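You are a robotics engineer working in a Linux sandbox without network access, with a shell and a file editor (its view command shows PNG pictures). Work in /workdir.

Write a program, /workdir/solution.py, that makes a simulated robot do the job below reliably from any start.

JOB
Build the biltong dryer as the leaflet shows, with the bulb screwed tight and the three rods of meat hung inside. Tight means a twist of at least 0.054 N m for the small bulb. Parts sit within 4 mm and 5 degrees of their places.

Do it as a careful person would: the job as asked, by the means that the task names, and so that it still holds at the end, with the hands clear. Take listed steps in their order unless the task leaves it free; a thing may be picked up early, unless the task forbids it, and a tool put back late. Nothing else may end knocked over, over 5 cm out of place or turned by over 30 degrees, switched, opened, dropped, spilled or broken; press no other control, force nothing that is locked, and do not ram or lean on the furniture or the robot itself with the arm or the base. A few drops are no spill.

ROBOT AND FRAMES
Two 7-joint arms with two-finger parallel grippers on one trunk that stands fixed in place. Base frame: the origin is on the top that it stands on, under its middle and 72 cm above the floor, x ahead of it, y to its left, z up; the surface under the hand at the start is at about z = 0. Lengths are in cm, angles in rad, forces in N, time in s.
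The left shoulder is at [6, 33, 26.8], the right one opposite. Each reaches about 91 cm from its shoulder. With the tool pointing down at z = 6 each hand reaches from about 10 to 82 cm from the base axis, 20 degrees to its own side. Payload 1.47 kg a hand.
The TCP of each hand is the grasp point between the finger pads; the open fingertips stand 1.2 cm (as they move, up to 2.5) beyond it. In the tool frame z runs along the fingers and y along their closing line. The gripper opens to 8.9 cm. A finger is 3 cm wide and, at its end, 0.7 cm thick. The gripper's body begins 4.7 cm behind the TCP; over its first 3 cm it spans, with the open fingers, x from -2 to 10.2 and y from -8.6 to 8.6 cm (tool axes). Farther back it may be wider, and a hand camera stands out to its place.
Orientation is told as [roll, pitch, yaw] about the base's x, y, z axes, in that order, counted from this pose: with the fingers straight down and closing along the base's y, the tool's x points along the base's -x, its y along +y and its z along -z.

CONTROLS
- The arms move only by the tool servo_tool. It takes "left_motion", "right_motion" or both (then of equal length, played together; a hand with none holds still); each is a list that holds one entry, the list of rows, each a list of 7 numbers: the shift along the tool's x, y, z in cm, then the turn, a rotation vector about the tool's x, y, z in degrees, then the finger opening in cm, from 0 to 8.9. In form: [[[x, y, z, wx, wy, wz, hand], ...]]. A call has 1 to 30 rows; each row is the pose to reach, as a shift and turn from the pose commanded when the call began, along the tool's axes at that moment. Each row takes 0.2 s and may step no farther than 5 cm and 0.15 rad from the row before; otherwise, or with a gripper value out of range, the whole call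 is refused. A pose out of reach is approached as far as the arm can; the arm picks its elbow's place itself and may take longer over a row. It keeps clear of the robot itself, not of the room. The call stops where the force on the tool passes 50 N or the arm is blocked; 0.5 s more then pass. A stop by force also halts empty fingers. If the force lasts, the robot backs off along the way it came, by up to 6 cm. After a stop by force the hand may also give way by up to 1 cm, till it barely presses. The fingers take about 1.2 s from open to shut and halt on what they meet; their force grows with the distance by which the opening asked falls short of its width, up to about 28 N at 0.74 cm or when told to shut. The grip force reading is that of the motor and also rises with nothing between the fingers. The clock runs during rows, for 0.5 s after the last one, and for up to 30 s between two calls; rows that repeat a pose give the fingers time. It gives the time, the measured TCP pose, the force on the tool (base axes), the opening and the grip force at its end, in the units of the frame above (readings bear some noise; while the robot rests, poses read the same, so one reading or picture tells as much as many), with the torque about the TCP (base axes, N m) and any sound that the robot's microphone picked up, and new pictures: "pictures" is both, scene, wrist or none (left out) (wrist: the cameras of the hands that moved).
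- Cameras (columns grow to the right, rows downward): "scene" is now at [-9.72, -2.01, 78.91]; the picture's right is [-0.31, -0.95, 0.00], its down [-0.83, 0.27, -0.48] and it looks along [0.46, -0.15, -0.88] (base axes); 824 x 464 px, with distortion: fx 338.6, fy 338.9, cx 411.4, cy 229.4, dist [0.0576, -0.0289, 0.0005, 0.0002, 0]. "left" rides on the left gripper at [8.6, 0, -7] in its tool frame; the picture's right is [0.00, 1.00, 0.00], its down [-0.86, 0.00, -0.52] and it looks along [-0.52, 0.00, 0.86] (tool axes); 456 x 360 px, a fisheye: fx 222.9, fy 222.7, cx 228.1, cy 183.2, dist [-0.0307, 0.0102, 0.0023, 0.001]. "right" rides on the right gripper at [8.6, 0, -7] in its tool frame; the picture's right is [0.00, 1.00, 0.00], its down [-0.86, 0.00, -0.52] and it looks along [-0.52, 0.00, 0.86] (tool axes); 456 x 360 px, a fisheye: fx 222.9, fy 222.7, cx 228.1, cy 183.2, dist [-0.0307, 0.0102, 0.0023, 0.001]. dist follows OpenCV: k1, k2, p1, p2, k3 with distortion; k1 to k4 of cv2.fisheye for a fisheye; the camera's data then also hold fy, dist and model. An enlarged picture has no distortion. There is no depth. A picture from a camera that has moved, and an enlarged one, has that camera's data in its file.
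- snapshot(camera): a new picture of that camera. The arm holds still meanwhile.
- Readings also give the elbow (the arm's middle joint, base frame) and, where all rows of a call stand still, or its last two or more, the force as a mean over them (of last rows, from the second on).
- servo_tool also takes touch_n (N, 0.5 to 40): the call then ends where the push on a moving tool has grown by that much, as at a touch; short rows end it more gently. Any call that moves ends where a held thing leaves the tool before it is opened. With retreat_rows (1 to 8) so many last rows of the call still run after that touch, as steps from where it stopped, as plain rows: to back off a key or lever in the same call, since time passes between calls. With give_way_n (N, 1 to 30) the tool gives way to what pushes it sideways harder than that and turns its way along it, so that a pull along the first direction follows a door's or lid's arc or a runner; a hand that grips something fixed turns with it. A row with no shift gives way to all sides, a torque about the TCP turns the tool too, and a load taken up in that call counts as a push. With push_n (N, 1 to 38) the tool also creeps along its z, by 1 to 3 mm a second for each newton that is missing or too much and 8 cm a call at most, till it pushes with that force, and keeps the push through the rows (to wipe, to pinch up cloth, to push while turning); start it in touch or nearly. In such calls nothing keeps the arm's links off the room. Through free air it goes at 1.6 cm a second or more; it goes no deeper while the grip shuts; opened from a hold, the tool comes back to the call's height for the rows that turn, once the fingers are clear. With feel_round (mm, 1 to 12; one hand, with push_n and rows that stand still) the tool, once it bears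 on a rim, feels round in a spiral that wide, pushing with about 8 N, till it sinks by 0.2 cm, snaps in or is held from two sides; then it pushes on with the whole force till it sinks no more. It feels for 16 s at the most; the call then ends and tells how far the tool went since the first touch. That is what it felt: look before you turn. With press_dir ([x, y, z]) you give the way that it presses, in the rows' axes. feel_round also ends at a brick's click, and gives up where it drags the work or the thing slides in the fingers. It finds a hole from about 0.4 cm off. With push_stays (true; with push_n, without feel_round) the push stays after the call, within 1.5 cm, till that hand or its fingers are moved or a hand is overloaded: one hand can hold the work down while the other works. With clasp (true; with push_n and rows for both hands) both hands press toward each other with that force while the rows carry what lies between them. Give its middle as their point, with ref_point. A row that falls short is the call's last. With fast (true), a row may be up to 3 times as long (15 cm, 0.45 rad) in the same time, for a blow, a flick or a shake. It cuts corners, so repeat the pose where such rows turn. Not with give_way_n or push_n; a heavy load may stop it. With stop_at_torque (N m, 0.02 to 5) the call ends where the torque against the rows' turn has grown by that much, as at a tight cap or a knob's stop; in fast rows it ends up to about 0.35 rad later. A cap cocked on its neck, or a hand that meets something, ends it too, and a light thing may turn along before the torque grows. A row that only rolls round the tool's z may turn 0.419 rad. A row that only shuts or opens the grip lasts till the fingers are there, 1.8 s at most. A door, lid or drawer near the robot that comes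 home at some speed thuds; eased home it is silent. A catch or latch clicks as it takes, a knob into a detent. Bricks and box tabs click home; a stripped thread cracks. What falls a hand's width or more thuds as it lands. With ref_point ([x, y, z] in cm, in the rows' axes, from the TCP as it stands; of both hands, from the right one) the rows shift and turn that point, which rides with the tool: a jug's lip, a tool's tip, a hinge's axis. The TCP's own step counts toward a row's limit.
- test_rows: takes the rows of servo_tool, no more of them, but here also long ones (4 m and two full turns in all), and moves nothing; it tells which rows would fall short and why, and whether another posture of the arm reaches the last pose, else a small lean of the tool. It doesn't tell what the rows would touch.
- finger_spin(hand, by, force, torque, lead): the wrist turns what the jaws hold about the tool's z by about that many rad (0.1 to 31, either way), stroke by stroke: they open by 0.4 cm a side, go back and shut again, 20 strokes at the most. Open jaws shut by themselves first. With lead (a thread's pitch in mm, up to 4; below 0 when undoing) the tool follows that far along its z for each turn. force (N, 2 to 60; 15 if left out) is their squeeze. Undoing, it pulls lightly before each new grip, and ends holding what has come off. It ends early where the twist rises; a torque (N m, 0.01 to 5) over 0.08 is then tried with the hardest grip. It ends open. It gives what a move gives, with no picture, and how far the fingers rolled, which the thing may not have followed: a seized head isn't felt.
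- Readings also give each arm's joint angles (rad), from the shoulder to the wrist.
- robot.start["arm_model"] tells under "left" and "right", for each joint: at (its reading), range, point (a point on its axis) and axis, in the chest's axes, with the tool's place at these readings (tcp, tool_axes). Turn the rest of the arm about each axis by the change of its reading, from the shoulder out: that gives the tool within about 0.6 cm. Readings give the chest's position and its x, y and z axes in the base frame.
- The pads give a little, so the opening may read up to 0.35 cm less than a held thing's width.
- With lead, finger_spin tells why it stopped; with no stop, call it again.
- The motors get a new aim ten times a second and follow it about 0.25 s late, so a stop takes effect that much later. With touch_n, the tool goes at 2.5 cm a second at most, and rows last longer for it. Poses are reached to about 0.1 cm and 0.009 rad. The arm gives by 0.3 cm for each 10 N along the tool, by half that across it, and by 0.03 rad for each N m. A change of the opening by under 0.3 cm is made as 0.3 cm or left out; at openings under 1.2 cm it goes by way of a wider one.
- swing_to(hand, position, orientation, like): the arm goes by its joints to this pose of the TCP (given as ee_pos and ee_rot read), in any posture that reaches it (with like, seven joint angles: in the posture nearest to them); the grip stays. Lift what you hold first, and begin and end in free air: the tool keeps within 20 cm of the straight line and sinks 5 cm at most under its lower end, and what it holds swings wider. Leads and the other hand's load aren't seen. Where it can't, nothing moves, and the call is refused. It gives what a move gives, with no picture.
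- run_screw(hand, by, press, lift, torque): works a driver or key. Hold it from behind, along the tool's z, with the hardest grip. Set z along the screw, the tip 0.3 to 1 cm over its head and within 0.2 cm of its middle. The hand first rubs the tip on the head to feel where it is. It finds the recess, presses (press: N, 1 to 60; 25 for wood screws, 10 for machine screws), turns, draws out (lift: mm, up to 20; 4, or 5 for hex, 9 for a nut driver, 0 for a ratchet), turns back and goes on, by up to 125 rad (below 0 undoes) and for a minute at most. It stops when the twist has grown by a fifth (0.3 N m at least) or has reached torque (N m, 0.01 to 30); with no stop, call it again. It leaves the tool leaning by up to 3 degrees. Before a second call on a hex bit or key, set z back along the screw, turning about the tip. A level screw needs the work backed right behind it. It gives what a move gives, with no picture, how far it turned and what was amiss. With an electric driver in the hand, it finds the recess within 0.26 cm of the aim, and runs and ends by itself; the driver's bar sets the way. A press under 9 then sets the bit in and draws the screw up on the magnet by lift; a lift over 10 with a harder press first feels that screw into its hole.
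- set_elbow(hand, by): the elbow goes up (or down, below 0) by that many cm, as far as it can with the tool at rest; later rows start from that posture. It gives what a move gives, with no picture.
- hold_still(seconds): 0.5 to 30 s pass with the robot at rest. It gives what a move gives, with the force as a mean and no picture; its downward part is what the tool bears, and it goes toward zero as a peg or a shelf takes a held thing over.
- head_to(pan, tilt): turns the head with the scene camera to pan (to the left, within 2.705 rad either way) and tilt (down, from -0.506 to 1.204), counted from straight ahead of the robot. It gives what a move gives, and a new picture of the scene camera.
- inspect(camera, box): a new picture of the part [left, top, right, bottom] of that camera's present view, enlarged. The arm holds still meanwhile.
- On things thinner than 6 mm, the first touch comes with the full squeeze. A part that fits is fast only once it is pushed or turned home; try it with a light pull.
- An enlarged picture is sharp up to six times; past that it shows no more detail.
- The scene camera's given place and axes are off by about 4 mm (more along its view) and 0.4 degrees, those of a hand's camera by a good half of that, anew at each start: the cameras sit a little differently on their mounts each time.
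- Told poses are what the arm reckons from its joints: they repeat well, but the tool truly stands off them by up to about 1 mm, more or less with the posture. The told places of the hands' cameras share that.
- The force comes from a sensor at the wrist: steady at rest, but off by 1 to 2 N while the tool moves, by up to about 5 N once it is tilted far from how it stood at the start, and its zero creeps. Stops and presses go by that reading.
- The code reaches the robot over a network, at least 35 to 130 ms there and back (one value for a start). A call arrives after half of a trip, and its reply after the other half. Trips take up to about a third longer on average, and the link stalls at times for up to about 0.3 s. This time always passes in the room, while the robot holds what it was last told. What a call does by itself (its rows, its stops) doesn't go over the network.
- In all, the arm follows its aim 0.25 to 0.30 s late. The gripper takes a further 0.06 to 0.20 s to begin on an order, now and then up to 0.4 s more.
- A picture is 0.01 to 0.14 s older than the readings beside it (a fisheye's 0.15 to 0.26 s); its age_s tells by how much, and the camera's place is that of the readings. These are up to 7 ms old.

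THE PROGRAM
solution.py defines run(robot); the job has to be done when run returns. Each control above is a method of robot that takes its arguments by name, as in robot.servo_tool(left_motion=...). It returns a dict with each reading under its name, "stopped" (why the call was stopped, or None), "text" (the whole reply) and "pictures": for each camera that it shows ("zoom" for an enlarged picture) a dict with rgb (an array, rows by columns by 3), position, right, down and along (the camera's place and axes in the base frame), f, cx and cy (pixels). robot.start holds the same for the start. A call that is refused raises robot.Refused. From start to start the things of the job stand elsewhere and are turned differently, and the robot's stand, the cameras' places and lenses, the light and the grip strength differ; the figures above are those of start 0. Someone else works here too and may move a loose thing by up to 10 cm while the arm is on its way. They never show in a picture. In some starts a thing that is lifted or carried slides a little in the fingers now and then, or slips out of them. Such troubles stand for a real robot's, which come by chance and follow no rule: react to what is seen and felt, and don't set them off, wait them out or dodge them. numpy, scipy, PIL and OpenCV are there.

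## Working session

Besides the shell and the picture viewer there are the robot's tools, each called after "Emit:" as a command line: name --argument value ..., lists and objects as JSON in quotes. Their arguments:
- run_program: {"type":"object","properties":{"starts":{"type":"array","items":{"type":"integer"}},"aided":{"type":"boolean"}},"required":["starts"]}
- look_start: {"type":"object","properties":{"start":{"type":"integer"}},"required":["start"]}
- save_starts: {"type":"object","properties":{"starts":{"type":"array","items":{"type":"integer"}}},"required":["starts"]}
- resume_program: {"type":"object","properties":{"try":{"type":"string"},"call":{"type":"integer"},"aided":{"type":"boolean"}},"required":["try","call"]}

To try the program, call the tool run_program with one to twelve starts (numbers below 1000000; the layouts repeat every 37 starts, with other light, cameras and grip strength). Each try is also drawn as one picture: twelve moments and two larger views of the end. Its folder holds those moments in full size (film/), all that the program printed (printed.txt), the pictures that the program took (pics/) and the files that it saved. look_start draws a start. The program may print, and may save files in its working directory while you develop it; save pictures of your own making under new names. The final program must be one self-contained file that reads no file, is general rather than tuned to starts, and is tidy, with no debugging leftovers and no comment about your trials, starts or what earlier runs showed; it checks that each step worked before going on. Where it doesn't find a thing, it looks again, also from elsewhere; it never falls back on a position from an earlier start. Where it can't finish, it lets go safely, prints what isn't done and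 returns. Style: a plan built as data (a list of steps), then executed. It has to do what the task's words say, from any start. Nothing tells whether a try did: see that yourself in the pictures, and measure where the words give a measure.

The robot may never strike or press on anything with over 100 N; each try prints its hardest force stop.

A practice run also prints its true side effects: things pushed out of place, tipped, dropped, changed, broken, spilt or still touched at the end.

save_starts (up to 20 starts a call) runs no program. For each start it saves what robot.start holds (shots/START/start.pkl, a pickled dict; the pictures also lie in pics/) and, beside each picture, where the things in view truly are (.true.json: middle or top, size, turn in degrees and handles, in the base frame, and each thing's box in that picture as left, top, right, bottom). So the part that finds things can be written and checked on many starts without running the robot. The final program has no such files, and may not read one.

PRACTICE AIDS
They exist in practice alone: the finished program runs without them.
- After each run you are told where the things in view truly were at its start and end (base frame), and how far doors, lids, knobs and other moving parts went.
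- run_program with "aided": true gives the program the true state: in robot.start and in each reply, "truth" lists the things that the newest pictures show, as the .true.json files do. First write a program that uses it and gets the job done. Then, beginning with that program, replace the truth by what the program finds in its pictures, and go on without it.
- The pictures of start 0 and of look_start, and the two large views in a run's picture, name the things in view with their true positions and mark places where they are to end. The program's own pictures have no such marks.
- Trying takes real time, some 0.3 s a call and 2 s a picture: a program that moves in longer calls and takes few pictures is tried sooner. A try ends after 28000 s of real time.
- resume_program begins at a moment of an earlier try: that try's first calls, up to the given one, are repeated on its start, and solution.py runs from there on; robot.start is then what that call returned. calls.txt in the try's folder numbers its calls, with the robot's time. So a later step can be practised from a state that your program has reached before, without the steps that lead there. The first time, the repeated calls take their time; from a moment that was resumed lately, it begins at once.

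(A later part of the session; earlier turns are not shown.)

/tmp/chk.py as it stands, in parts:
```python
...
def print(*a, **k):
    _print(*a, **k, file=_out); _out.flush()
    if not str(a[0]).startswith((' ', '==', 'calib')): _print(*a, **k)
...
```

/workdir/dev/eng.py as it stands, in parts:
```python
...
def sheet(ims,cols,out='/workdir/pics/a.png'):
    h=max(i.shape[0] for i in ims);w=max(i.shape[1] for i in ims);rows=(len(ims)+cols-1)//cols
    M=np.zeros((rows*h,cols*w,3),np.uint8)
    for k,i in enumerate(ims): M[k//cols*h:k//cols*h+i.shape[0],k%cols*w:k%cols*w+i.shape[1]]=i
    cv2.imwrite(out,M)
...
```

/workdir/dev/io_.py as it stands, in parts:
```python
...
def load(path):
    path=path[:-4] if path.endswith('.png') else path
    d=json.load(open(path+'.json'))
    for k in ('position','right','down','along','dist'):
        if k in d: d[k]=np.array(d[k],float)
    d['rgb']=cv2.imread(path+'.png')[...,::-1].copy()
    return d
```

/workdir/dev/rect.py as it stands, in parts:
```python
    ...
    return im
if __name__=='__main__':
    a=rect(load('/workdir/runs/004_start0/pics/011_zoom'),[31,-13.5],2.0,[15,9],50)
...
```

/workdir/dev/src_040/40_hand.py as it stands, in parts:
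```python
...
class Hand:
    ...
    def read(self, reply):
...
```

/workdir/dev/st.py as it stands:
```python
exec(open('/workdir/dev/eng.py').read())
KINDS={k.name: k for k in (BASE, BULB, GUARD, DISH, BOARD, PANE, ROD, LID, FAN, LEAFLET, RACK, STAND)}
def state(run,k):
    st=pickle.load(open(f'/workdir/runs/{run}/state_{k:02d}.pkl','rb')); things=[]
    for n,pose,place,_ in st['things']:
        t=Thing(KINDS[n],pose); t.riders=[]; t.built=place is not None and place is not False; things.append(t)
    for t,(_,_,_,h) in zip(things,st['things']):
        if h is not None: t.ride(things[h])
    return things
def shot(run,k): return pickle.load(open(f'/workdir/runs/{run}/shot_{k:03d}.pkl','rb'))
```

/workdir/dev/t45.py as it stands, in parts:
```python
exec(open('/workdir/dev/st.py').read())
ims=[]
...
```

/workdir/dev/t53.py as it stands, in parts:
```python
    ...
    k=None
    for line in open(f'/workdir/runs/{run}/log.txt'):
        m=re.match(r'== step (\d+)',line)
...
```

```bash
cd /workdir; ls runs/047_start117/pics | head -4; ls runs/047_start117/pics | wc -l; cat > dev/t60.py <<'EOF'
exec(open('/workdir/dev/st.py').read())
import glob,json,re
def measure(ims,pixel):
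    L=[cv2.GaussianBlur(im.astype(np.float32),(0,0),1.5)/im.mean() for im in ims]
    D=np.ptp(L,axis=0).max(axis=2)
    return D,[2*ndimage.distance_transform_edt(D>t).max()*pixel for t in (0.08,0.12,0.17,0.25)]
if __name__=='__main__':
    run='runs/047_start117'
    F=sorted(glob.glob(run+'/pics/*zoom*.png'))
    L=[l for l in open(run+'/log.txt') if 'swing' in l]
    out=[]; show=[]
    for k,l in enumerate(L):
        ims=[cv2.imread(f) for f in F[4*k:4*k+4]]
        f=json.load(open(F[4*k][:-4]+'.json')); f=f.get('f') or f.get('fx')
        D,m=measure(ims,80/f)
        t=eval(re.findall(r'\[\d, \d, \d, \d\]',l)[0])
        out.append((max(t),sum(t),t,np.round(m,2)))
        if k in (1,3,7,10): show+=[cv2.resize(x,None,fx=.7,fy=.7) for x in (ims[0],np.clip(D*600,0,255).astype(np.uint8)[...,None].repeat(3,2))]; print(k,t)
    for o in sorted(out,key=lambda o:o[:2]): print(*o[2:])
    sheet(show,2)
EOF
python3 dev/t60.py
```

```text
503_zoom.json
503_zoom.png
504_zoom.json
504_zoom.png
202
1 [0, 0, 0, 0]
3 [1, 2, 3, 1]
7 [4, 1, 5, 2]
10 [0, 0, 0, 0]
[0, 0, 0, 0] [0.88 0.82 0.82 0.75]
[0, 0, 0, 0] [0.8  0.8  0.75 0.71]
[0, 0, 0, 0] [0.64 0.57 0.53 0.5 ]
[0, 0, 0, 0] [0.53 0.5  0.44 0.44]
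[0, 0, 1, 0] [0.82 0.8  0.75 0.71]
[0, 0, 1, 0] [0.64 0.62 0.57 0.53]
[0, 1, 0, 1] [0.64 0.63 0.62 0.57]
[0, 1, 1, 1] [0.88 0.83 0.82 0.79]
[1, 0, 1, 1] [0.59 0.54 0.53 0.52]
[1, 0, 1, 1] [0.71 0.71 0.67 0.63]
[1, 1, 0, 1] [0.82 0.71 0.64 0.53]
[1, 1, 0, 1] [0.63 0.53 0.5  0.44]
[1, 0, 1, 1] [0.79 0.75 0.71 0.69]
[1, 0, 1, 1] [0.56 0.53 0.44 0.38]
[1, 1, 1, 1] [0.82 0.71 0.64 0.59]
[1, 1, 2, 0] [0.71 0.69 0.63 0.62]
[0, 2, 1, 1] [0.96 0.94 0.88 0.82]
[0, 2, 2, 1] [0.63 0.57 0.57 0.5 ]
[2, 0, 2, 2] [0.59 0.52 0.52 0.48]
[2, 2, 1, 2] [0.63 0.63 0.57 0.57]
[1, 2, 3, 1] [0.64 0.56 0.53 0.5 ]
[2, 2, 1, 3] [0.57 0.53 0.5  0.45]
[3, 3, 2, 3] [0.76 0.56 0.54 0.52]
[2, 4, 2, 3] [0.71 0.59 0.54 0.52]
[4, 1, 5, 2] [0.76 0.75 0.71 0.69]
```

View /workdir/pics/a.png

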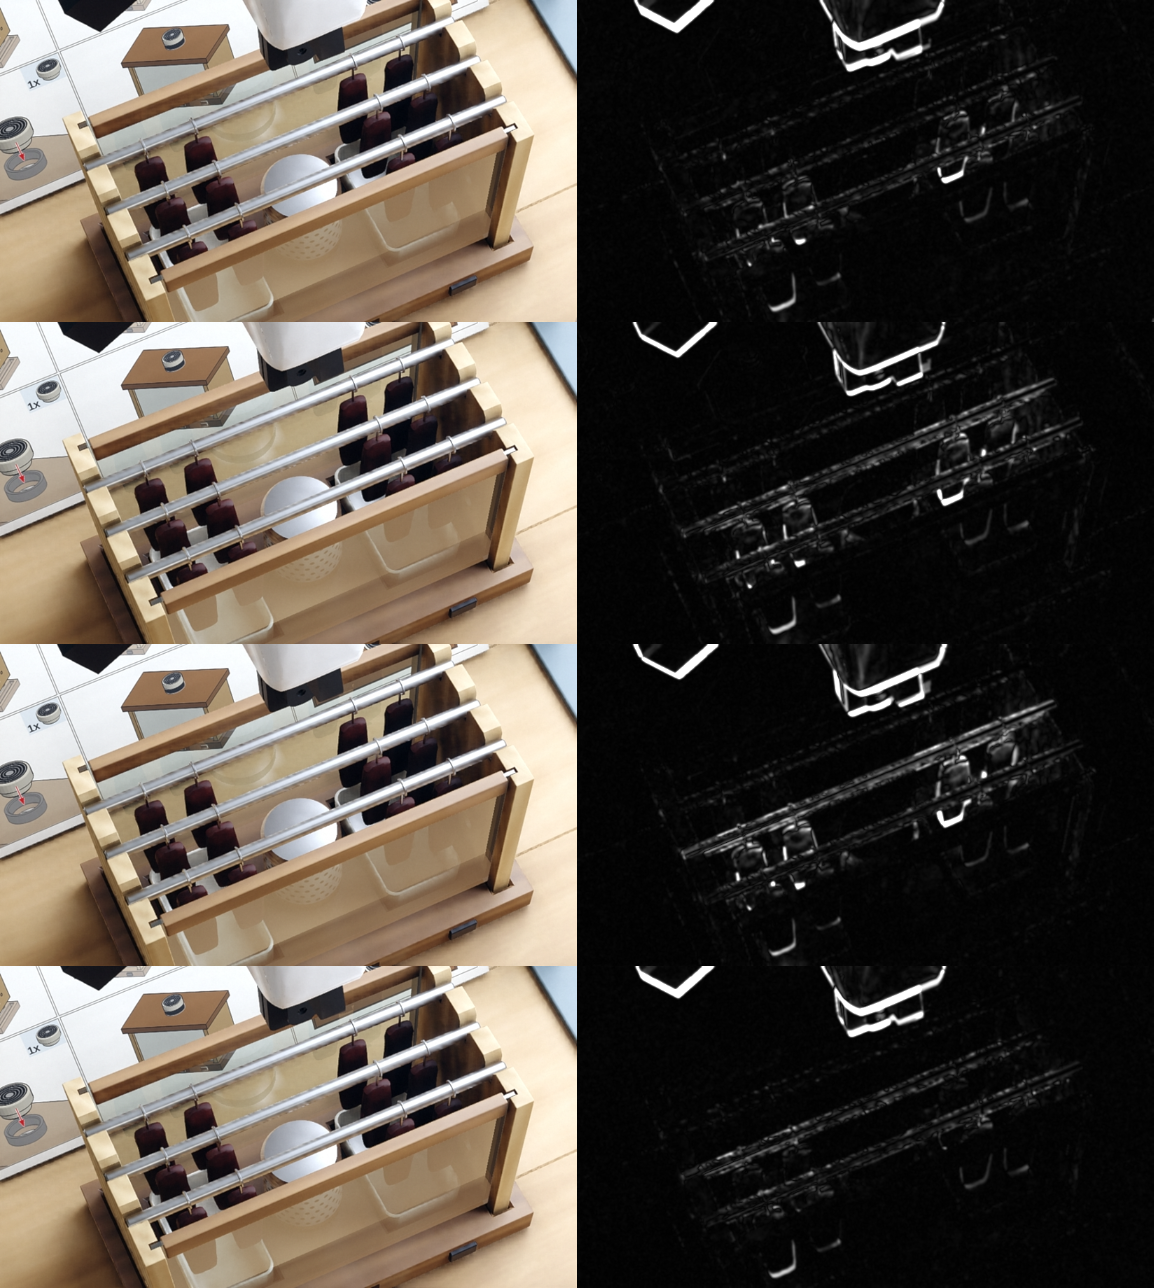

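```bash
cd /workdir && wc -l src/*.py && cat dev/final.sh dev/z.sh dev/y.sh && cat src/55_plan.py src/60_build.py
```

```text
   22 src/00_head.py
   94 src/10_poses.py
  132 src/20_shapes.py
   57 src/25_gripper.py
  164 src/27_kit.py
  287 src/30_seeing.py
  208 src/40_hand.py
  125 src/45_kinds.py
  221 src/50_bench.py
   98 src/55_plan.py
  455 src/60_build.py
   13 src/90_run.py
 1876 total
#!/bin/bash
# final build: concatenates the sources without the debug lines
cd /workdir
python3 - <<'PY'
import glob, re
parts = []
for name in sorted(glob.glob('src/*.py')):
    lines = [line for line in open(name).read().split('\n') if not line.rstrip().endswith('#DBG')]
    parts.append('\n'.join(lines).strip('\n'))
open('solution.py', 'w').write('\n\n\n'.join(parts) + '\n')
PY
python3 -m py_compile solution.py && wc solution.py && awk 'length > 120' solution.py | wc -l
#!/bin/bash
# step build: z.sh FIRST LAST [run folder to resume from]
cd /workdir; python3 -c "import sys;print(open('dev/body.py').read()%($1,$2,'$3'))" | dev/y.sh
if [ -n "$3" ]; then python3 -c "import pickle;print('resume at call',pickle.load(open('runs/$3/state_%02d.pkl'%$1,'rb'))['calls'])"; fi
#!/bin/bash
# experiment build: y.sh < body
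cd /workdir; cat src/*.py dev/spy.py - > solution.py; python3 -m py_compile solution.py


# ---------------------------------------------------------------- the plan

ALONG, ACROSS = (0, PI), (PI / 2, -PI / 2)
ALL_ROUND = np.arange(24) * PI / 12
LEANS = (0.0, 0.26, -0.26, 0.52, -0.52)


@dataclass
class Hold:
    """The opening before, the width held, the opening after; grips are (cost, the tool's pose in the part's axes)."""
    opening: float
    width: float
    release: float
    grips: list


def pinch(spot, width, yaw, lean=0.0):
    """The tool's pose whose fingers, shut to that width, reach down to the spot."""
    return tool_pose(np.add(spot, (0, 0, finger_reach(width) * math.cos(lean) + 1.55 * abs(math.sin(lean)))), yaw, lean)


def pinches(spot, width, yaws, leans=(0.0,), cost=0.0):
    return [(cost + 2 * abs(lean), pinch(spot, width, yaw, lean)) for yaw in yaws for lean in leans]


def steep_pinches(spot, width, yaws):
    """Grips for a thing that lies on its side."""
    return [(cost, grip @ shift(z=-1.1)) for cost, grip in pinches(spot, width, yaws, (0.8, -0.8, 1.05, -1.05), 3.0)]


def wall_pinches(side):
    """Grips on the dish's long wall and short wall on that side."""
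    return (pinches((0, side * 2.7, 1.0), 0.3, ALONG, LEANS)
            + pinches((side * 4.4, 0, 1.0), 0.3, ACROSS, LEANS, cost=0.3)
            + steep_pinches((side * 4.4, 0, 0.4), 0.3, ACROSS))


def from_below(kind, grips):
    return [(cost, kind.flip @ grip) for cost, grip in grips]


HOLDS = {
    BULB: Hold(4.5, 2.56, 4.5, pinches((0, 0, 2.2), 2.56, ALL_ROUND, (0.0, 0.17, -0.17))
               + pinches((0, 0, 3.0), 2.56, ALL_ROUND, cost=1.5)),
    GUARD: Hold(7.2, 5.05, 6.5, pinches((0, 0, 3.6), 5.05, ALL_ROUND, LEANS)
                + steep_pinches((0, 0, 2.2), 5.05, ALL_ROUND)),
    DISH: Hold(2.6, 0.3, 1.6, wall_pinches(-1) + wall_pinches(1)),
    BOARD: Hold(3.0, 1.2, 2.6, pinches((0, 0, 11.9), 1.2, ACROSS) + pinches((0, 0, 13.0), 1.2, ACROSS, cost=3.0)),
    PANE: Hold(2.8, 0.8, 2.2, pinches((0, 0, 10.6), 0.8, ACROSS) + pinches((0, 0, 11.9), 0.8, ACROSS, cost=3.0)),
    ROD: Hold(2.0, 0.8, 1.25, [(abs(roll), shift(z=ROD_AXIS) @ turn(y=roll) @ pinch((0, 0, -1.25), 0.8, yaw))
                              for roll in (0, 0.25, -0.25, 0.42, -0.42) for yaw in ACROSS]),
    LID: Hold(7.4, 5.5, 7.0, pinches((0, 0, 1.78), 5.5, ALL_ROUND, LEANS)),
    FAN: Hold(7.5, 5.55, 7.0, pinches((0, 0, 0.95), 5.55, ALL_ROUND, LEANS)
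              + steep_pinches((0, 0, 0.5), 5.55, ALL_ROUND)),
}
UNDERSIDES = {
    GUARD: Hold(7.2, 5.05, 6.5, from_below(GUARD, pinches((0, 0, 4.4), 5.05, ALL_ROUND, LEANS))),
    DISH: Hold(7.6, 5.55, 7.0, from_below(DISH, pinches((0, 0, 0.8), 5.55, ALONG, LEANS))),
    FAN: Hold(6.5, 4.3, 5.8, from_below(FAN, pinches((0, 0, 1.85), 4.3, ALL_ROUND, LEANS))),
}
HANDOVER = (36.0, 0.0, 32.0)


@dataclass
class Step:
    """place is the part's pose on its host. Counted from there, the part comes among others at the height entry, meets
    what takes it at the height mouth, and is in below the height play. A snug part has less room there than can be
    seen; one that dangles may be left swinging; short is where the fingers must stop; twist is in N m."""
    name: str
    kind: Kind
    place: np.ndarray
    entry: float
    mouth: float
    play: float = 0.5
    host: Kind = BASE
    snug: bool = False
    dangles: bool = False
    short: float = 0.0
    twist: float = 0.0


PLAN = [
    Step('screw in the bulb', BULB, shift(z=3.1), 1.3, 1.3, 1.05, twist=0.08),
    Step('set the guard over the bulb', GUARD, shift(z=DECK), 5.8, 0.6, 0.25),
    Step('set the left dish in its pocket', DISH, shift(0, POCKET_Y, 1.0), 1.4, 1.4, 1.05, short=0.45),
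    Step('set the right dish in its pocket', DISH, shift(0, -POCKET_Y, 1.0), 1.4, 1.4, 1.05, short=0.45),
    Step('stand the right board in its slot', BOARD, shift(0, -SLOT_Y, 1.05) @ turn(z=-PI / 2), 3.0, 1.4, snug=True),
    Step('stand the left board in its slot', BOARD, shift(0, SLOT_Y, 1.05) @ turn(z=PI / 2), 3.0, 1.4, snug=True),
    Step('slide the far pane down its grooves', PANE, shift(GROOVE, 0, DECK), 13.4, 13.4, snug=True),
    Step('slide the near pane down its grooves', PANE, shift(-GROOVE, 0, DECK), 13.4, 13.4, snug=True),
    Step('hang the far rod in its notches', ROD, shift(NOTCH, 0, 5.2), 10.6, 1.4, dangles=True),
    Step('hang the near rod in its notches', ROD, shift(-NOTCH, 0, 5.2), 10.6, 1.4, dangles=True),
    Step('hang the middle rod in its notches', ROD, shift(0, 0, 5.2), 10.6, 1.4, dangles=True),
    Step('put on the lid', LID, shift(z=15.1), 0.8, 0.8, 0.33),
    Step('set the fan in the collar', FAN, shift(z=1.85), 1.35, 1.35, 0.7, host=LID),
]


# ---------------------------------------------------------------- building

HOVER = 8.0
TOUCH = 4.0
# Shares of a thing's edges that a fit has to find, and by how much it has to beat the expected one.
PLAIN, SURE, LIKELY, DOUBT = 0.62, 0.45, 0.3, 0.06
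SLIDES = ((0, 0), (2, 0), (0.6, 0.3), (0.6, -0.3), (0.6, 0.6), (0.6, -0.6))
FOOT_ROOM = 9.5
STIRRING_AREA = 2.0
HELD = (0.5, 0.04, 0.5, 0.01, 0.1, 0.01)
STEADY = (0.05, 0.05, 0.02, 0.001, 0.001, 0.003)
ATTEMPTS = 8
NUDGES = ((0, 0), (0, 0), (0, 0.15), (0, -0.15), (0.1, 0), (-0.1, 0), (0.12, 0.15), (-0.12, -0.15),
          (0.12, -0.15), (-0.12, 0.15), (0, 0.3), (0, -0.3), (0.22, 0), (-0.22, 0))


@dataclass
class Move:
    """grip is the tool's pose in the thing's axes; likeness is how the thing is to be turned in its place."""
    step: Step
    thing: Thing
    hand: Hand
    hold: Hold
    grip: np.ndarray
    likeness: np.ndarray = None
    origin: np.ndarray = None

    @property
    def taking(self):
        return self.thing.pose @ self.grip

    @property
    def hover(self):
        return self.taking @ shift(z=-HOVER)

    def bulk(self):
        """Points of the hand and its load, in the tool's axes."""
        return np.vstack([gripper_skin(self.hold.width), apply(inverse(self.grip), self.thing.shape.skin)])


class Builder(Bench):
    def __init__(self, robot):
        super().__init__(robot)
        self.carried = None

    def goal(self, step):
        """The part's place, as the thing that takes it really stands."""
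        return self.all(step.host)[0].pose @ step.place

    def nearest_first(self, thing):
        return sorted(self.hands, key=lambda hand: hand.outward * (self.base.pose[1, 3] - thing.pose[1, 3]))

    def options(self, step, thing, hand):
        """The hand's ways to take the thing and to put it in, the easiest and roomiest first."""
        hold = UNDERSIDES[thing.kind] if upside_down(thing.pose) else HOLDS[thing.kind]
        goal, obstacles, known = shift(z=step.short) @ self.goal(step), self.obstacles(hand, thing), {}

        def cost(pose, opening):
            key = (opening, *pose.round(2).ravel())
            if key not in known:
                known[key] = hand.strain(pose)
                over = [moved for back in (1, 3, 5, HOVER) for moved in (pose @ shift(z=-back), shift(z=back) @ pose)]
                for poses, weight in (([pose], 0.7), (over, 1.5)):
                    if known[key] < math.inf:
                        gap = clearance(gripper_skin(opening), poses, obstacles, 1.5)
                        known[key] += weight * (1.5 - gap) ** 2 if gap > -0.1 else math.inf
            return known[key]

        rated = []
        for own_cost, grip in hold.grips:
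            taking = thing.pose @ grip
            own_cost += sum(separation(grip, tried, 4) < 2 for tried in thing.tried_grips)
            if cost(taking, hold.opening) < math.inf:
                own_cost += 8 * (0.5 - clearance(gripper_skin(hold.width), [taking], obstacles, 0.5))
                ends = [(goal @ likeness @ grip, likeness) for likeness in thing.kind.likenesses()]
                costs = [(cost(end, hold.release) + 0.05 * abs(hand.polar(end)[3] - hand.polar(taking)[3]), likeness)
                         for end, likeness in ends]
                placing_cost, likeness = min(costs, key=lambda entry: entry[0])
                rating = own_cost + cost(taking, hold.opening) + placing_cost
                rated.append((rating, Move(step, thing, hand, hold, grip, likeness)))
        return [move for rating, move in sorted(rated, key=lambda entry: entry[0]) if rating < math.inf]

    def above(self, move, height):
        """The tool's pose that holds the part so high over its place."""
        return shift(z=height) @ self.goal(move.step) @ move.likeness @ move.grip

    def height(self, move):
        return (move.hand.pose @ inverse(move.grip))[2, 3] - self.goal(move.step)[2, 3]

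    def choose(self, step, thing):
        """A move that the arm can make from beginning to end."""
        for hand in [self.other(self.carried.hand)] if self.carried else self.nearest_first(thing):
            if not self.carried:
                self.park(self.other(hand))
            if hand.wound:
                self.park(hand)
            for move in self.options(step, thing, hand)[:40]:
                coming = next(self.ways(hand, move.hover, gripper_skin(move.hold.opening), self.obstacles(hand)), None)
                goings = self.routes(hand, move.taking, self.above(move, step.entry + 1.2), move.bulk(),
                                     self.obstacles(hand, thing))
                if coming and any(hand.reaches([*coming, *going, self.above(move, 0)]) for going in goings):
                    return move
                print('   option refused', hand.side, bool(coming), where(move.taking @ inverse(DOWN)))  #DBG
        thing.lost = True
        raise Mishap(f'neither hand can take the {thing.kind.name} to its place')

    def examine(self, thing, pictures, span, starts=()):
        """Fits the thing and its riders to close pictures, also from other starts. Returns the fit's support."""
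        fits = []
        for start in (thing.pose, *starts):
            seen = thing.whole()
            seen.suppose(start)
            fits.append((locate(seen, pictures, (span, span, 0, 0, 0, 0), self.scenery(*thing.group)), seen.pose))
        share, pose = max(fits, key=lambda fit: fit[0])
        print('   examine', thing.kind.name, ' '.join('%.2f' % f[0] for f in fits), where(thing.pose), '->', where(pose), pictures[-1].number)  #DBG
        if share > LIKELY:
            thing.move_to(pose)
        return share

    def close_up(self, camera, *things):
        return self.take(camera, np.vstack([thing.corners + margin for thing in things for margin in (-1.0, 1.0)]))

    def find_again(self, thing):
        """Looks for a thing that is not where it was: round about, and all over if that fails or keeps misleading.
        A thing that has been in the fingers may have fallen over, and a round one may have rolled far."""
        (x, y), hand = thing.pose[:2, 3], self.nearest_first(thing)[0]
        pictures = [self.take(hand.camera), self.take(self.scene)]
        safe_height, self.safe_height = self.safe_height, max(self.safe_height, OVER_PARTS)
        self.park(self.other(hand))
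        for bearing in np.array([0, 2, -2, 1, -1, 3, -3, 4]) * PI / 4:
            view = hand.viewpoint((x, y, 0), bearing, 1.2, 41)
            if len(pictures) < 5 and hand.strain(view) < math.inf and self.visit(hand, view):
                pictures.append(self.take(hand.camera))
        self.park(hand)
        pictures.append(self.take(self.scene))
        around, landings = ((x - 18, x + 18), (y - 18, y + 18)), self.landings(thing) if thing.handled else ()
        if not (len(thing.guesses) % 3 < 2 and self.seek(thing, pictures, around, landings)):
            pictures = self.tour(FIRST_VIEWS + MORE_VIEWS)[1] + pictures
            if not self.seek(thing, pictures, TABLE, () if thing.kind.turns else landings):
                raise GiveUp(f'the {thing.kind.name} is nowhere to be seen')
        thing.guesses.append(thing.pose)
        self.safe_height = safe_height

    def close_in(self, move, sure):
        """Goes down to the thing, looking on the way. Returns whether it lay as expected and nothing was met."""
        hand, thing, expected = move.hand, move.thing, move.thing.pose
        own, scene = self.close_up(hand.camera, thing), self.close_up(self.scene, thing.holder or thing)
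        scene.slack = Estimate(np.eye(4), SLACK)
        if thing.holder:
            share = min(self.examine(thing.holder, [self.take(hand.camera), scene], 1.0),
                        self.examine(thing, [own], 0.3))
        else:
            x, y = (expected @ thing.kind.top)[:2, 3]
            starts = [shift(x, y, z) @ turn(z=heading(expected)) for z in (0, MAT) if expected[2, 2] > 0.7]
            if thing.handled and not (thing.kind.turns or self.carried):
                starts.append(expected @ thing.kind.flip)
            share = self.examine(thing, [scene, own], 1.0, starts)
        if share < sure or alignment(expected, thing.pose) < 0:
            return False
        if not hand.line(move.taking @ shift(z=-4.5), 0.5, touch_n=TOUCH):
            return False
        near = self.close_up(hand.camera, thing)
        self.examine(thing, [own, near], 0.3)
        print('   near %.2f' % support(thing, [near], self.scenery(thing))[0])  #DBG
        return support(thing, [near], self.scenery(thing))[0] > LIKELY and hand.line(move.taking, 0.5, touch_n=TOUCH)

    def pick_up(self, step, thing):
        sure = LIKELY if thing.lost else SURE
        move = self.choose(step, thing)
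        hand, hold = move.hand, move.hold
        thing.tried_grips.append(move.grip)
        print('  take', hand.side, where(move.taking @ inverse(DOWN)), 'put', where(self.above(move, 0) @ inverse(DOWN)))  #DBG
        hand.opening, thing.lost = hold.opening, True
        if not self.visit(hand, move.hover):
            raise Mishap('the hand was stopped on its way')
        expected = thing.pose
        if self.close_in(move, sure):
            hand.grip(0.0)
            thing.handled = True
            say(hand, '   gripped')  #DBG
            seen = self.examine(copy.copy(thing), [self.close_up(hand.camera, thing)], 0.5) > LIKELY
            if seen and -0.25 < hand.width - hold.width < 0.35:
                move.origin, thing.lost, thing.guesses, self.carried = thing.pose, False, [], move
                self.draw_clear(move)
                return move
            hand.grip(hold.opening)
        elif self.met_bottom(move):
            thing.pose = thing.pose @ thing.kind.flip
        say(hand, '   failed')  #DBG
        hand.line(hand.aim @ shift(z=-5))
        thing.lost = alignment(expected, thing.pose) > 0
        trouble = 'was not where it had been' if thing.lost else 'lies the other way up'
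        raise Mishap(f'the {thing.kind.name} {trouble}')

    def draw_clear(self, move):
        """Draws a thing that lies at the foot of the arm away from there, where it would catch when lifted."""
        outwards = min(apply(move.thing.pose, move.thing.shape.skin)[:, :2] - move.hand.shoulder, key=np.linalg.norm)
        lacking = FOOT_ROOM - np.linalg.norm(outwards)
        if lacking > 0:
            self.carry(move, shift(*lacking * unit(outwards), 0.8) @ move.hand.aim, 0.5, touch_n=TOUCH)
            say(move.hand, '   drawn %.1f' % lacking)  #DBG

    def met_bottom(self, move):
        """Whether a finger that was to go into a fallen dish has been stopped at the height of its rim."""
        return (move.hold is HOLDS[DISH] and move.thing.handled and not self.carried
                and bool(move.hand.reply['stopped']) and 1.1 < distance(move.hand.pose, move.taking) < 2.7)

    def turn_over(self, step, thing):
        """One hand takes the thing by its underside and holds it out sideways; the other takes it from there."""
        sideways = shift(*HANDOVER) @ turn(x=self.nearest_first(thing)[0].outward * PI / 2)
        offer = self.pick_up(Step('hold it out', thing.kind, inverse(self.base.pose) @ sideways, 0, 0), thing)
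        if not self.carry_to(offer, self.above(offer, 0)):
            raise Mishap('the way to the other hand was blocked')
        move = self.pick_up(step, thing)
        move.origin = offer.origin @ thing.kind.flip
        offer.hand.grip(offer.hold.release)
        offer.hand.line(offer.hand.aim @ shift(z=-HOVER), 1.0)
        self.park(offer.hand)
        return move

    def track(self, move):
        """Notes where the load has got to, and that it is still in the fingers."""
        hand, thing = move.hand, move.thing
        thing.pose = hand.pose @ inverse(move.grip)
        if hand.width < max(0.4 * move.hold.width, move.hold.width - 0.5):
            print('SLIP', thing.kind.name, where(thing.pose), hand.reply['time_s'])  #DBG
            thing.lost, self.carried = np.linalg.norm(thing.pose[:2, 3] - move.origin[:2, 3]) > 4, None
            thing.pose = upright(shift(z=-thing.pose[2, 3]) @ thing.pose) if thing.lost else move.origin
            thing.ride(None)
            raise Mishap(f'the {thing.kind.name} slipped from the fingers')

    def carry(self, move, goal, step, **options):
        """Moves the hand with its load straight to the goal, or as far as it gets."""
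        move.hand.line(goal, step, **options)
        if move.hand.reply['stopped']: say(move.hand, '   stop')  #DBG
        self.track(move)

    def carry_to(self, move, goal):
        """Takes the load round whatever is in the way. Returns whether it got there."""
        arrived = self.travel(move.hand, goal, move.bulk(), self.obstacles(move.hand, move.thing))
        self.track(move)
        return arrived

    def bring(self, move, height, nudge=(0, 0), step=1.0):
        self.carry(move, shift(*self.base.pose[:2, :2] @ nudge) @ self.above(move, height), step, touch_n=TOUCH)

    def watch(self, *things):
        """Close pictures of the things from all three cameras."""
        pictures = [self.close_up(camera, *things) for camera in (*(hand.camera for hand in self.hands), self.scene)]
        for picture in pictures:
            picture.slack = Estimate(np.eye(4), SLACK)
        return pictures

    def follow_base(self, pictures):
        """Fits the dryer, as far as it is built, to the pictures. Returns whether it is still about where it was."""
        rest = self.scenery(*self.base.group)
        for spans in ((0.6, 0.6, 0, 0, 0, 0), (2.5, 2.5, 0, 0, 0, 0.2)):
            dryer = self.base.whole()
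            share = locate(dryer, pictures, spans, rest, 2, 4)
            print('   base %.2f' % share, where(dryer.pose))  #DBG
            if share > SURE + 0.1:
                break
        if share > SURE:
            self.base.move_to(dryer.pose)
        return share > SURE

    def fit_load(self, move, pictures):
        """Fits the part in the fingers; unless it is round or plainly sits as it did, also as if it had slid or swung.
        Returns the support and the fitted body, whose pose is that of a tool that would hold it as before."""
        shape, fits = Shape(), []
        shape.include(move.thing.shape, inverse(move.grip))
        for slide, swing in SLIDES if move.thing.kind.turns else SLIDES[:1]:
            held = Body(shape, move.hand.pose @ shift(z=slide) @ turn(y=swing), HELD)
            share = locate(held, pictures, (1.0, 0, 1.6, 0, 0.2, 0), self.scenery(move.thing))
            print('    load', slide, swing, '%.2f' % share, difference(move.hand.pose, held.pose))  #DBG
            fits.append((share - DOUBT * bool(fits), held))
            if fits[0][0] > PLAIN:
                break
        return max(fits, key=lambda fit: fit[0])

    def sight(self, move):
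        """Measures where the dryer stands and how the part sits in the fingers."""
        hand, thing = move.hand, move.thing
        pictures = self.watch(thing, *self.base.group)
        if not self.follow_base(pictures):
            self.base.lost = True
            raise Mishap('the base was not where it had been')
        share, held = self.fit_load(move, pictures)
        if share < LIKELY:
            raise Mishap(f'the {thing.kind.name} sits wrongly in the fingers')
        dryer = self.base.whole()
        dryer.doubt(STEADY)
        adjust([held, dryer], pictures, self.scenery(thing, *self.base.group))
        self.base.move_to(dryer.pose)
        print('   sight', where(self.base.pose), 'held %.2f' % share, difference(hand.pose, held.pose), ['%.2f' % support(held, [p], self.scenery(thing))[0] for p in pictures], pictures[0].number)  #DBG
        thing.pose = held.pose @ inverse(move.grip)
        move.grip = inverse(thing.pose) @ hand.pose
        if not thing.kind.turns:
            move.likeness = turn(z=heading(thing.pose) - heading(self.goal(move.step)))

    def put_in(self, move):
        step, hand = move.step, move.hand
        if not self.carry_to(move, self.above(move, step.entry + 1.2)):
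            raise Mishap('the way to the dryer was blocked')
        move.thing.ride(None)
        self.sight(move)
        if step.entry > step.mouth + 2:
            self.bring(move, step.entry + 0.5)
            self.bring(move, step.mouth + 1.2)
            self.sight(move)
        for nudge in NUDGES:
            self.bring(move, step.mouth + 0.5, nudge)
            self.bring(move, -0.3, nudge, 0.25)
            print('   lowered to %.2f' % self.height(move), nudge)  #DBG
            if self.height(move) < step.play:
                return
            self.carry(move, shift(z=max(1.0, step.mouth + 1.0 - self.height(move))) @ hand.aim, 1.0)
            self.sight(move)
        raise Mishap(f'the {move.thing.kind.name} does not go in')

    def screw(self, move):
        """Turns the bulb about a turn at a time, setting the hand back on its axis in between."""
        hand, hold, spot = move.hand, move.hold, apply(self.goal(move.step), (0, 0, 2.7))
        hand.grip(hold.release)
        self.carried = None
        hand.line(pinch(spot, hold.width, heading(hand.aim @ inverse(DOWN))))
        hand.follow(hand.sweep(hand.aim, pinch(spot, hold.width, hand.polar(hand.aim)[0] + PI)))
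        for _ in range(12):
            hand.raise_elbow()
            hand.grip(hold.release)
            hand.line(pinch(spot, hold.width, heading(hand.aim @ inverse(DOWN))))
            hand.read(self.robot.finger_spin(hand=hand.side, by=6.0, torque=move.step.twist, lead=2.8))
            hand.aim = hand.pose
            print('   spin', hand.reply['stopped'], hand.reply['fingers rolled'], where(hand.pose @ inverse(DOWN)), hand.joints, hand.reply['time_s'])  #DBG
            if 'torque asked for' in (hand.reply['stopped'] or '') and hand.reply['fingers rolled'] < 0.3:
                return
        self.let_go(move)
        raise GiveUp('the bulb does not get tight')

    def let_go(self, move):
        hand = move.hand
        hand.grip(move.hold.release)
        self.carried = None
        hand.line(hand.aim @ shift(z=-4), 1.0)
        hand.line(shift(z=5) @ hand.aim)

    def put_back(self):
        """Sets what a hand still holds down where it came from, or failing that on what lies under it."""
        move = self.carried
        height = max(HOVER, move.step.entry + 1.2)
        if not self.carry_to(move, shift(z=height) @ move.origin @ move.grip):
            height = move.thing.corners[:, 2].min()
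        self.carry(move, shift(z=-height) @ move.hand.aim, 0.5, touch_n=TOUCH)
        self.let_go(move)

    def sits(self, step, thing, sure):
        """Looks whether the part sits in its place."""
        pictures = self.watch(thing)
        self.follow_base(pictures)
        goal = thing.kind.nearest_alike(self.goal(step), thing.pose)
        placed = Body(thing.shape, goal, SEATED)
        as_planned = locate(placed, pictures, (0.3, 0.3, 0, 0, 0, 0), self.scenery(thing), hops=0)
        last, thing.pose = thing.pose, goal
        share = self.examine(thing, pictures, 0.5, [last])
        print('   planned %.2f' % as_planned, difference(goal, placed.pose))  #DBG
        if as_planned > share - DOUBT:
            thing.pose = placed.pose
        thing.lost = max(share, as_planned) < sure
        error = difference(goal, thing.pose)
        print('   placed', error)  #DBG
        if thing.lost:
            thing.pose = last
        elif np.linalg.norm(error[:3]) < 0.38 and error[2] < 0.26 and np.linalg.norm(error[3:5]) < 0.04:
            thing.pose = goal if step.snug else thing.pose
            return True
        return False

    def swings(self, thing):
        """Whether pictures of the thing that are taken one after another differ."""
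        layers = []
        for _ in range(4):
            picture = self.close_up(self.scene, thing)
            layers.append(cv2.GaussianBlur(picture.rgb, (0, 0), 1.5) / picture.rgb.mean())
            time.sleep(0.1)
        pixel = distance(picture.pose, thing.pose) / picture.data['f']
        print('   stirs %.2f' % (np.count_nonzero(np.ptp(layers, axis=0).max(axis=2) > 0.17) * pixel ** 2), picture.number)  #DBG
        return np.count_nonzero(np.ptp(layers, axis=0).max(axis=2) > 0.17) * pixel ** 2 > STIRRING_AREA

    def steady(self, thing):
        """Stops a hanging thing's swing by resting the fingertips on its top."""
        hand = min(self.hands, key=lambda hand: distance(hand.pose, thing.pose))
        rest = min((pinch(apply(thing.pose, thing.kind.top[:3, 3]), 0.0, heading(thing.pose) + yaw) for yaw in ACROSS),
                   key=lambda pose: hand.strain(pose) + separation(hand.aim, pose, 1))
        hand.opening = 0.0
        if not self.visit(hand, shift(z=4) @ rest):
            raise Mishap('the hand was stopped on its way')
        for _ in range(3):
            hand.line(shift(z=0.5) @ rest, 0.5, touch_n=TOUCH)
            hand.line(shift(z=-0.5) @ rest, 0.25, touch_n=TOUCH)
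            say(hand, '   steadied %.2f' % (hand.pose[2, 3] - rest[2, 3]))  #DBG
            hand.line(shift(z=0.4) @ hand.aim, 0.1)
            hand.line(shift(z=HOVER) @ rest)
            if not self.swings(thing):
                return
        print(f'The {thing.kind.name} still seems to swing.')

    def attempt(self, step, thing):
        """Clears up after the last attempt, if any, and puts the part in unless a second look shows that it is in."""
        if self.carried:
            self.put_back()
        if self.base.lost:
            self.find_again(self.base)
            self.base.lost = False
        if thing.lost:
            self.find_again(thing.holder or thing)
        if distance(thing.pose, self.goal(step)) < 2:
            for hand in self.hands:
                self.park(hand)
            if self.sits(step, thing, SURE):
                return
        move = self.turn_over(step, thing) if upside_down(thing.pose) else self.pick_up(step, thing)
        self.put_in(move)
        if step.twist:
            self.screw(move)
        self.let_go(move)
        if not self.sits(step, thing, LIKELY):
            raise (GiveUp if step.twist else Mishap)(f'the {thing.kind.name} does not sit in its place')

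    def perform(self, step):
        thing = next((thing for thing in self.all(step.kind) if not thing.built), None)
        if not thing:
            raise GiveUp(f'the {step.kind.name} is nowhere to be seen')
        for _ in range(ATTEMPTS):
            try:
                self.attempt(step, thing)
                if step.dangles:
                    self.steady(thing)
            except Mishap as mishap:
                print(f'{step.name}: {mishap}')
            else:
                thing.built = True
                thing.ride(self.base)
                return
        raise GiveUp('too many attempts have failed')

    def stand_back(self):
        """Empties the hands and takes them out of the way."""
        actions = [self.put_back] if self.carried else []
        for action in actions + [functools.partial(self.park, hand) for hand in self.hands]:
            try:
                action()
            except (GiveUp, Mishap, self.robot.Refused) as trouble:
                print(trouble)
```

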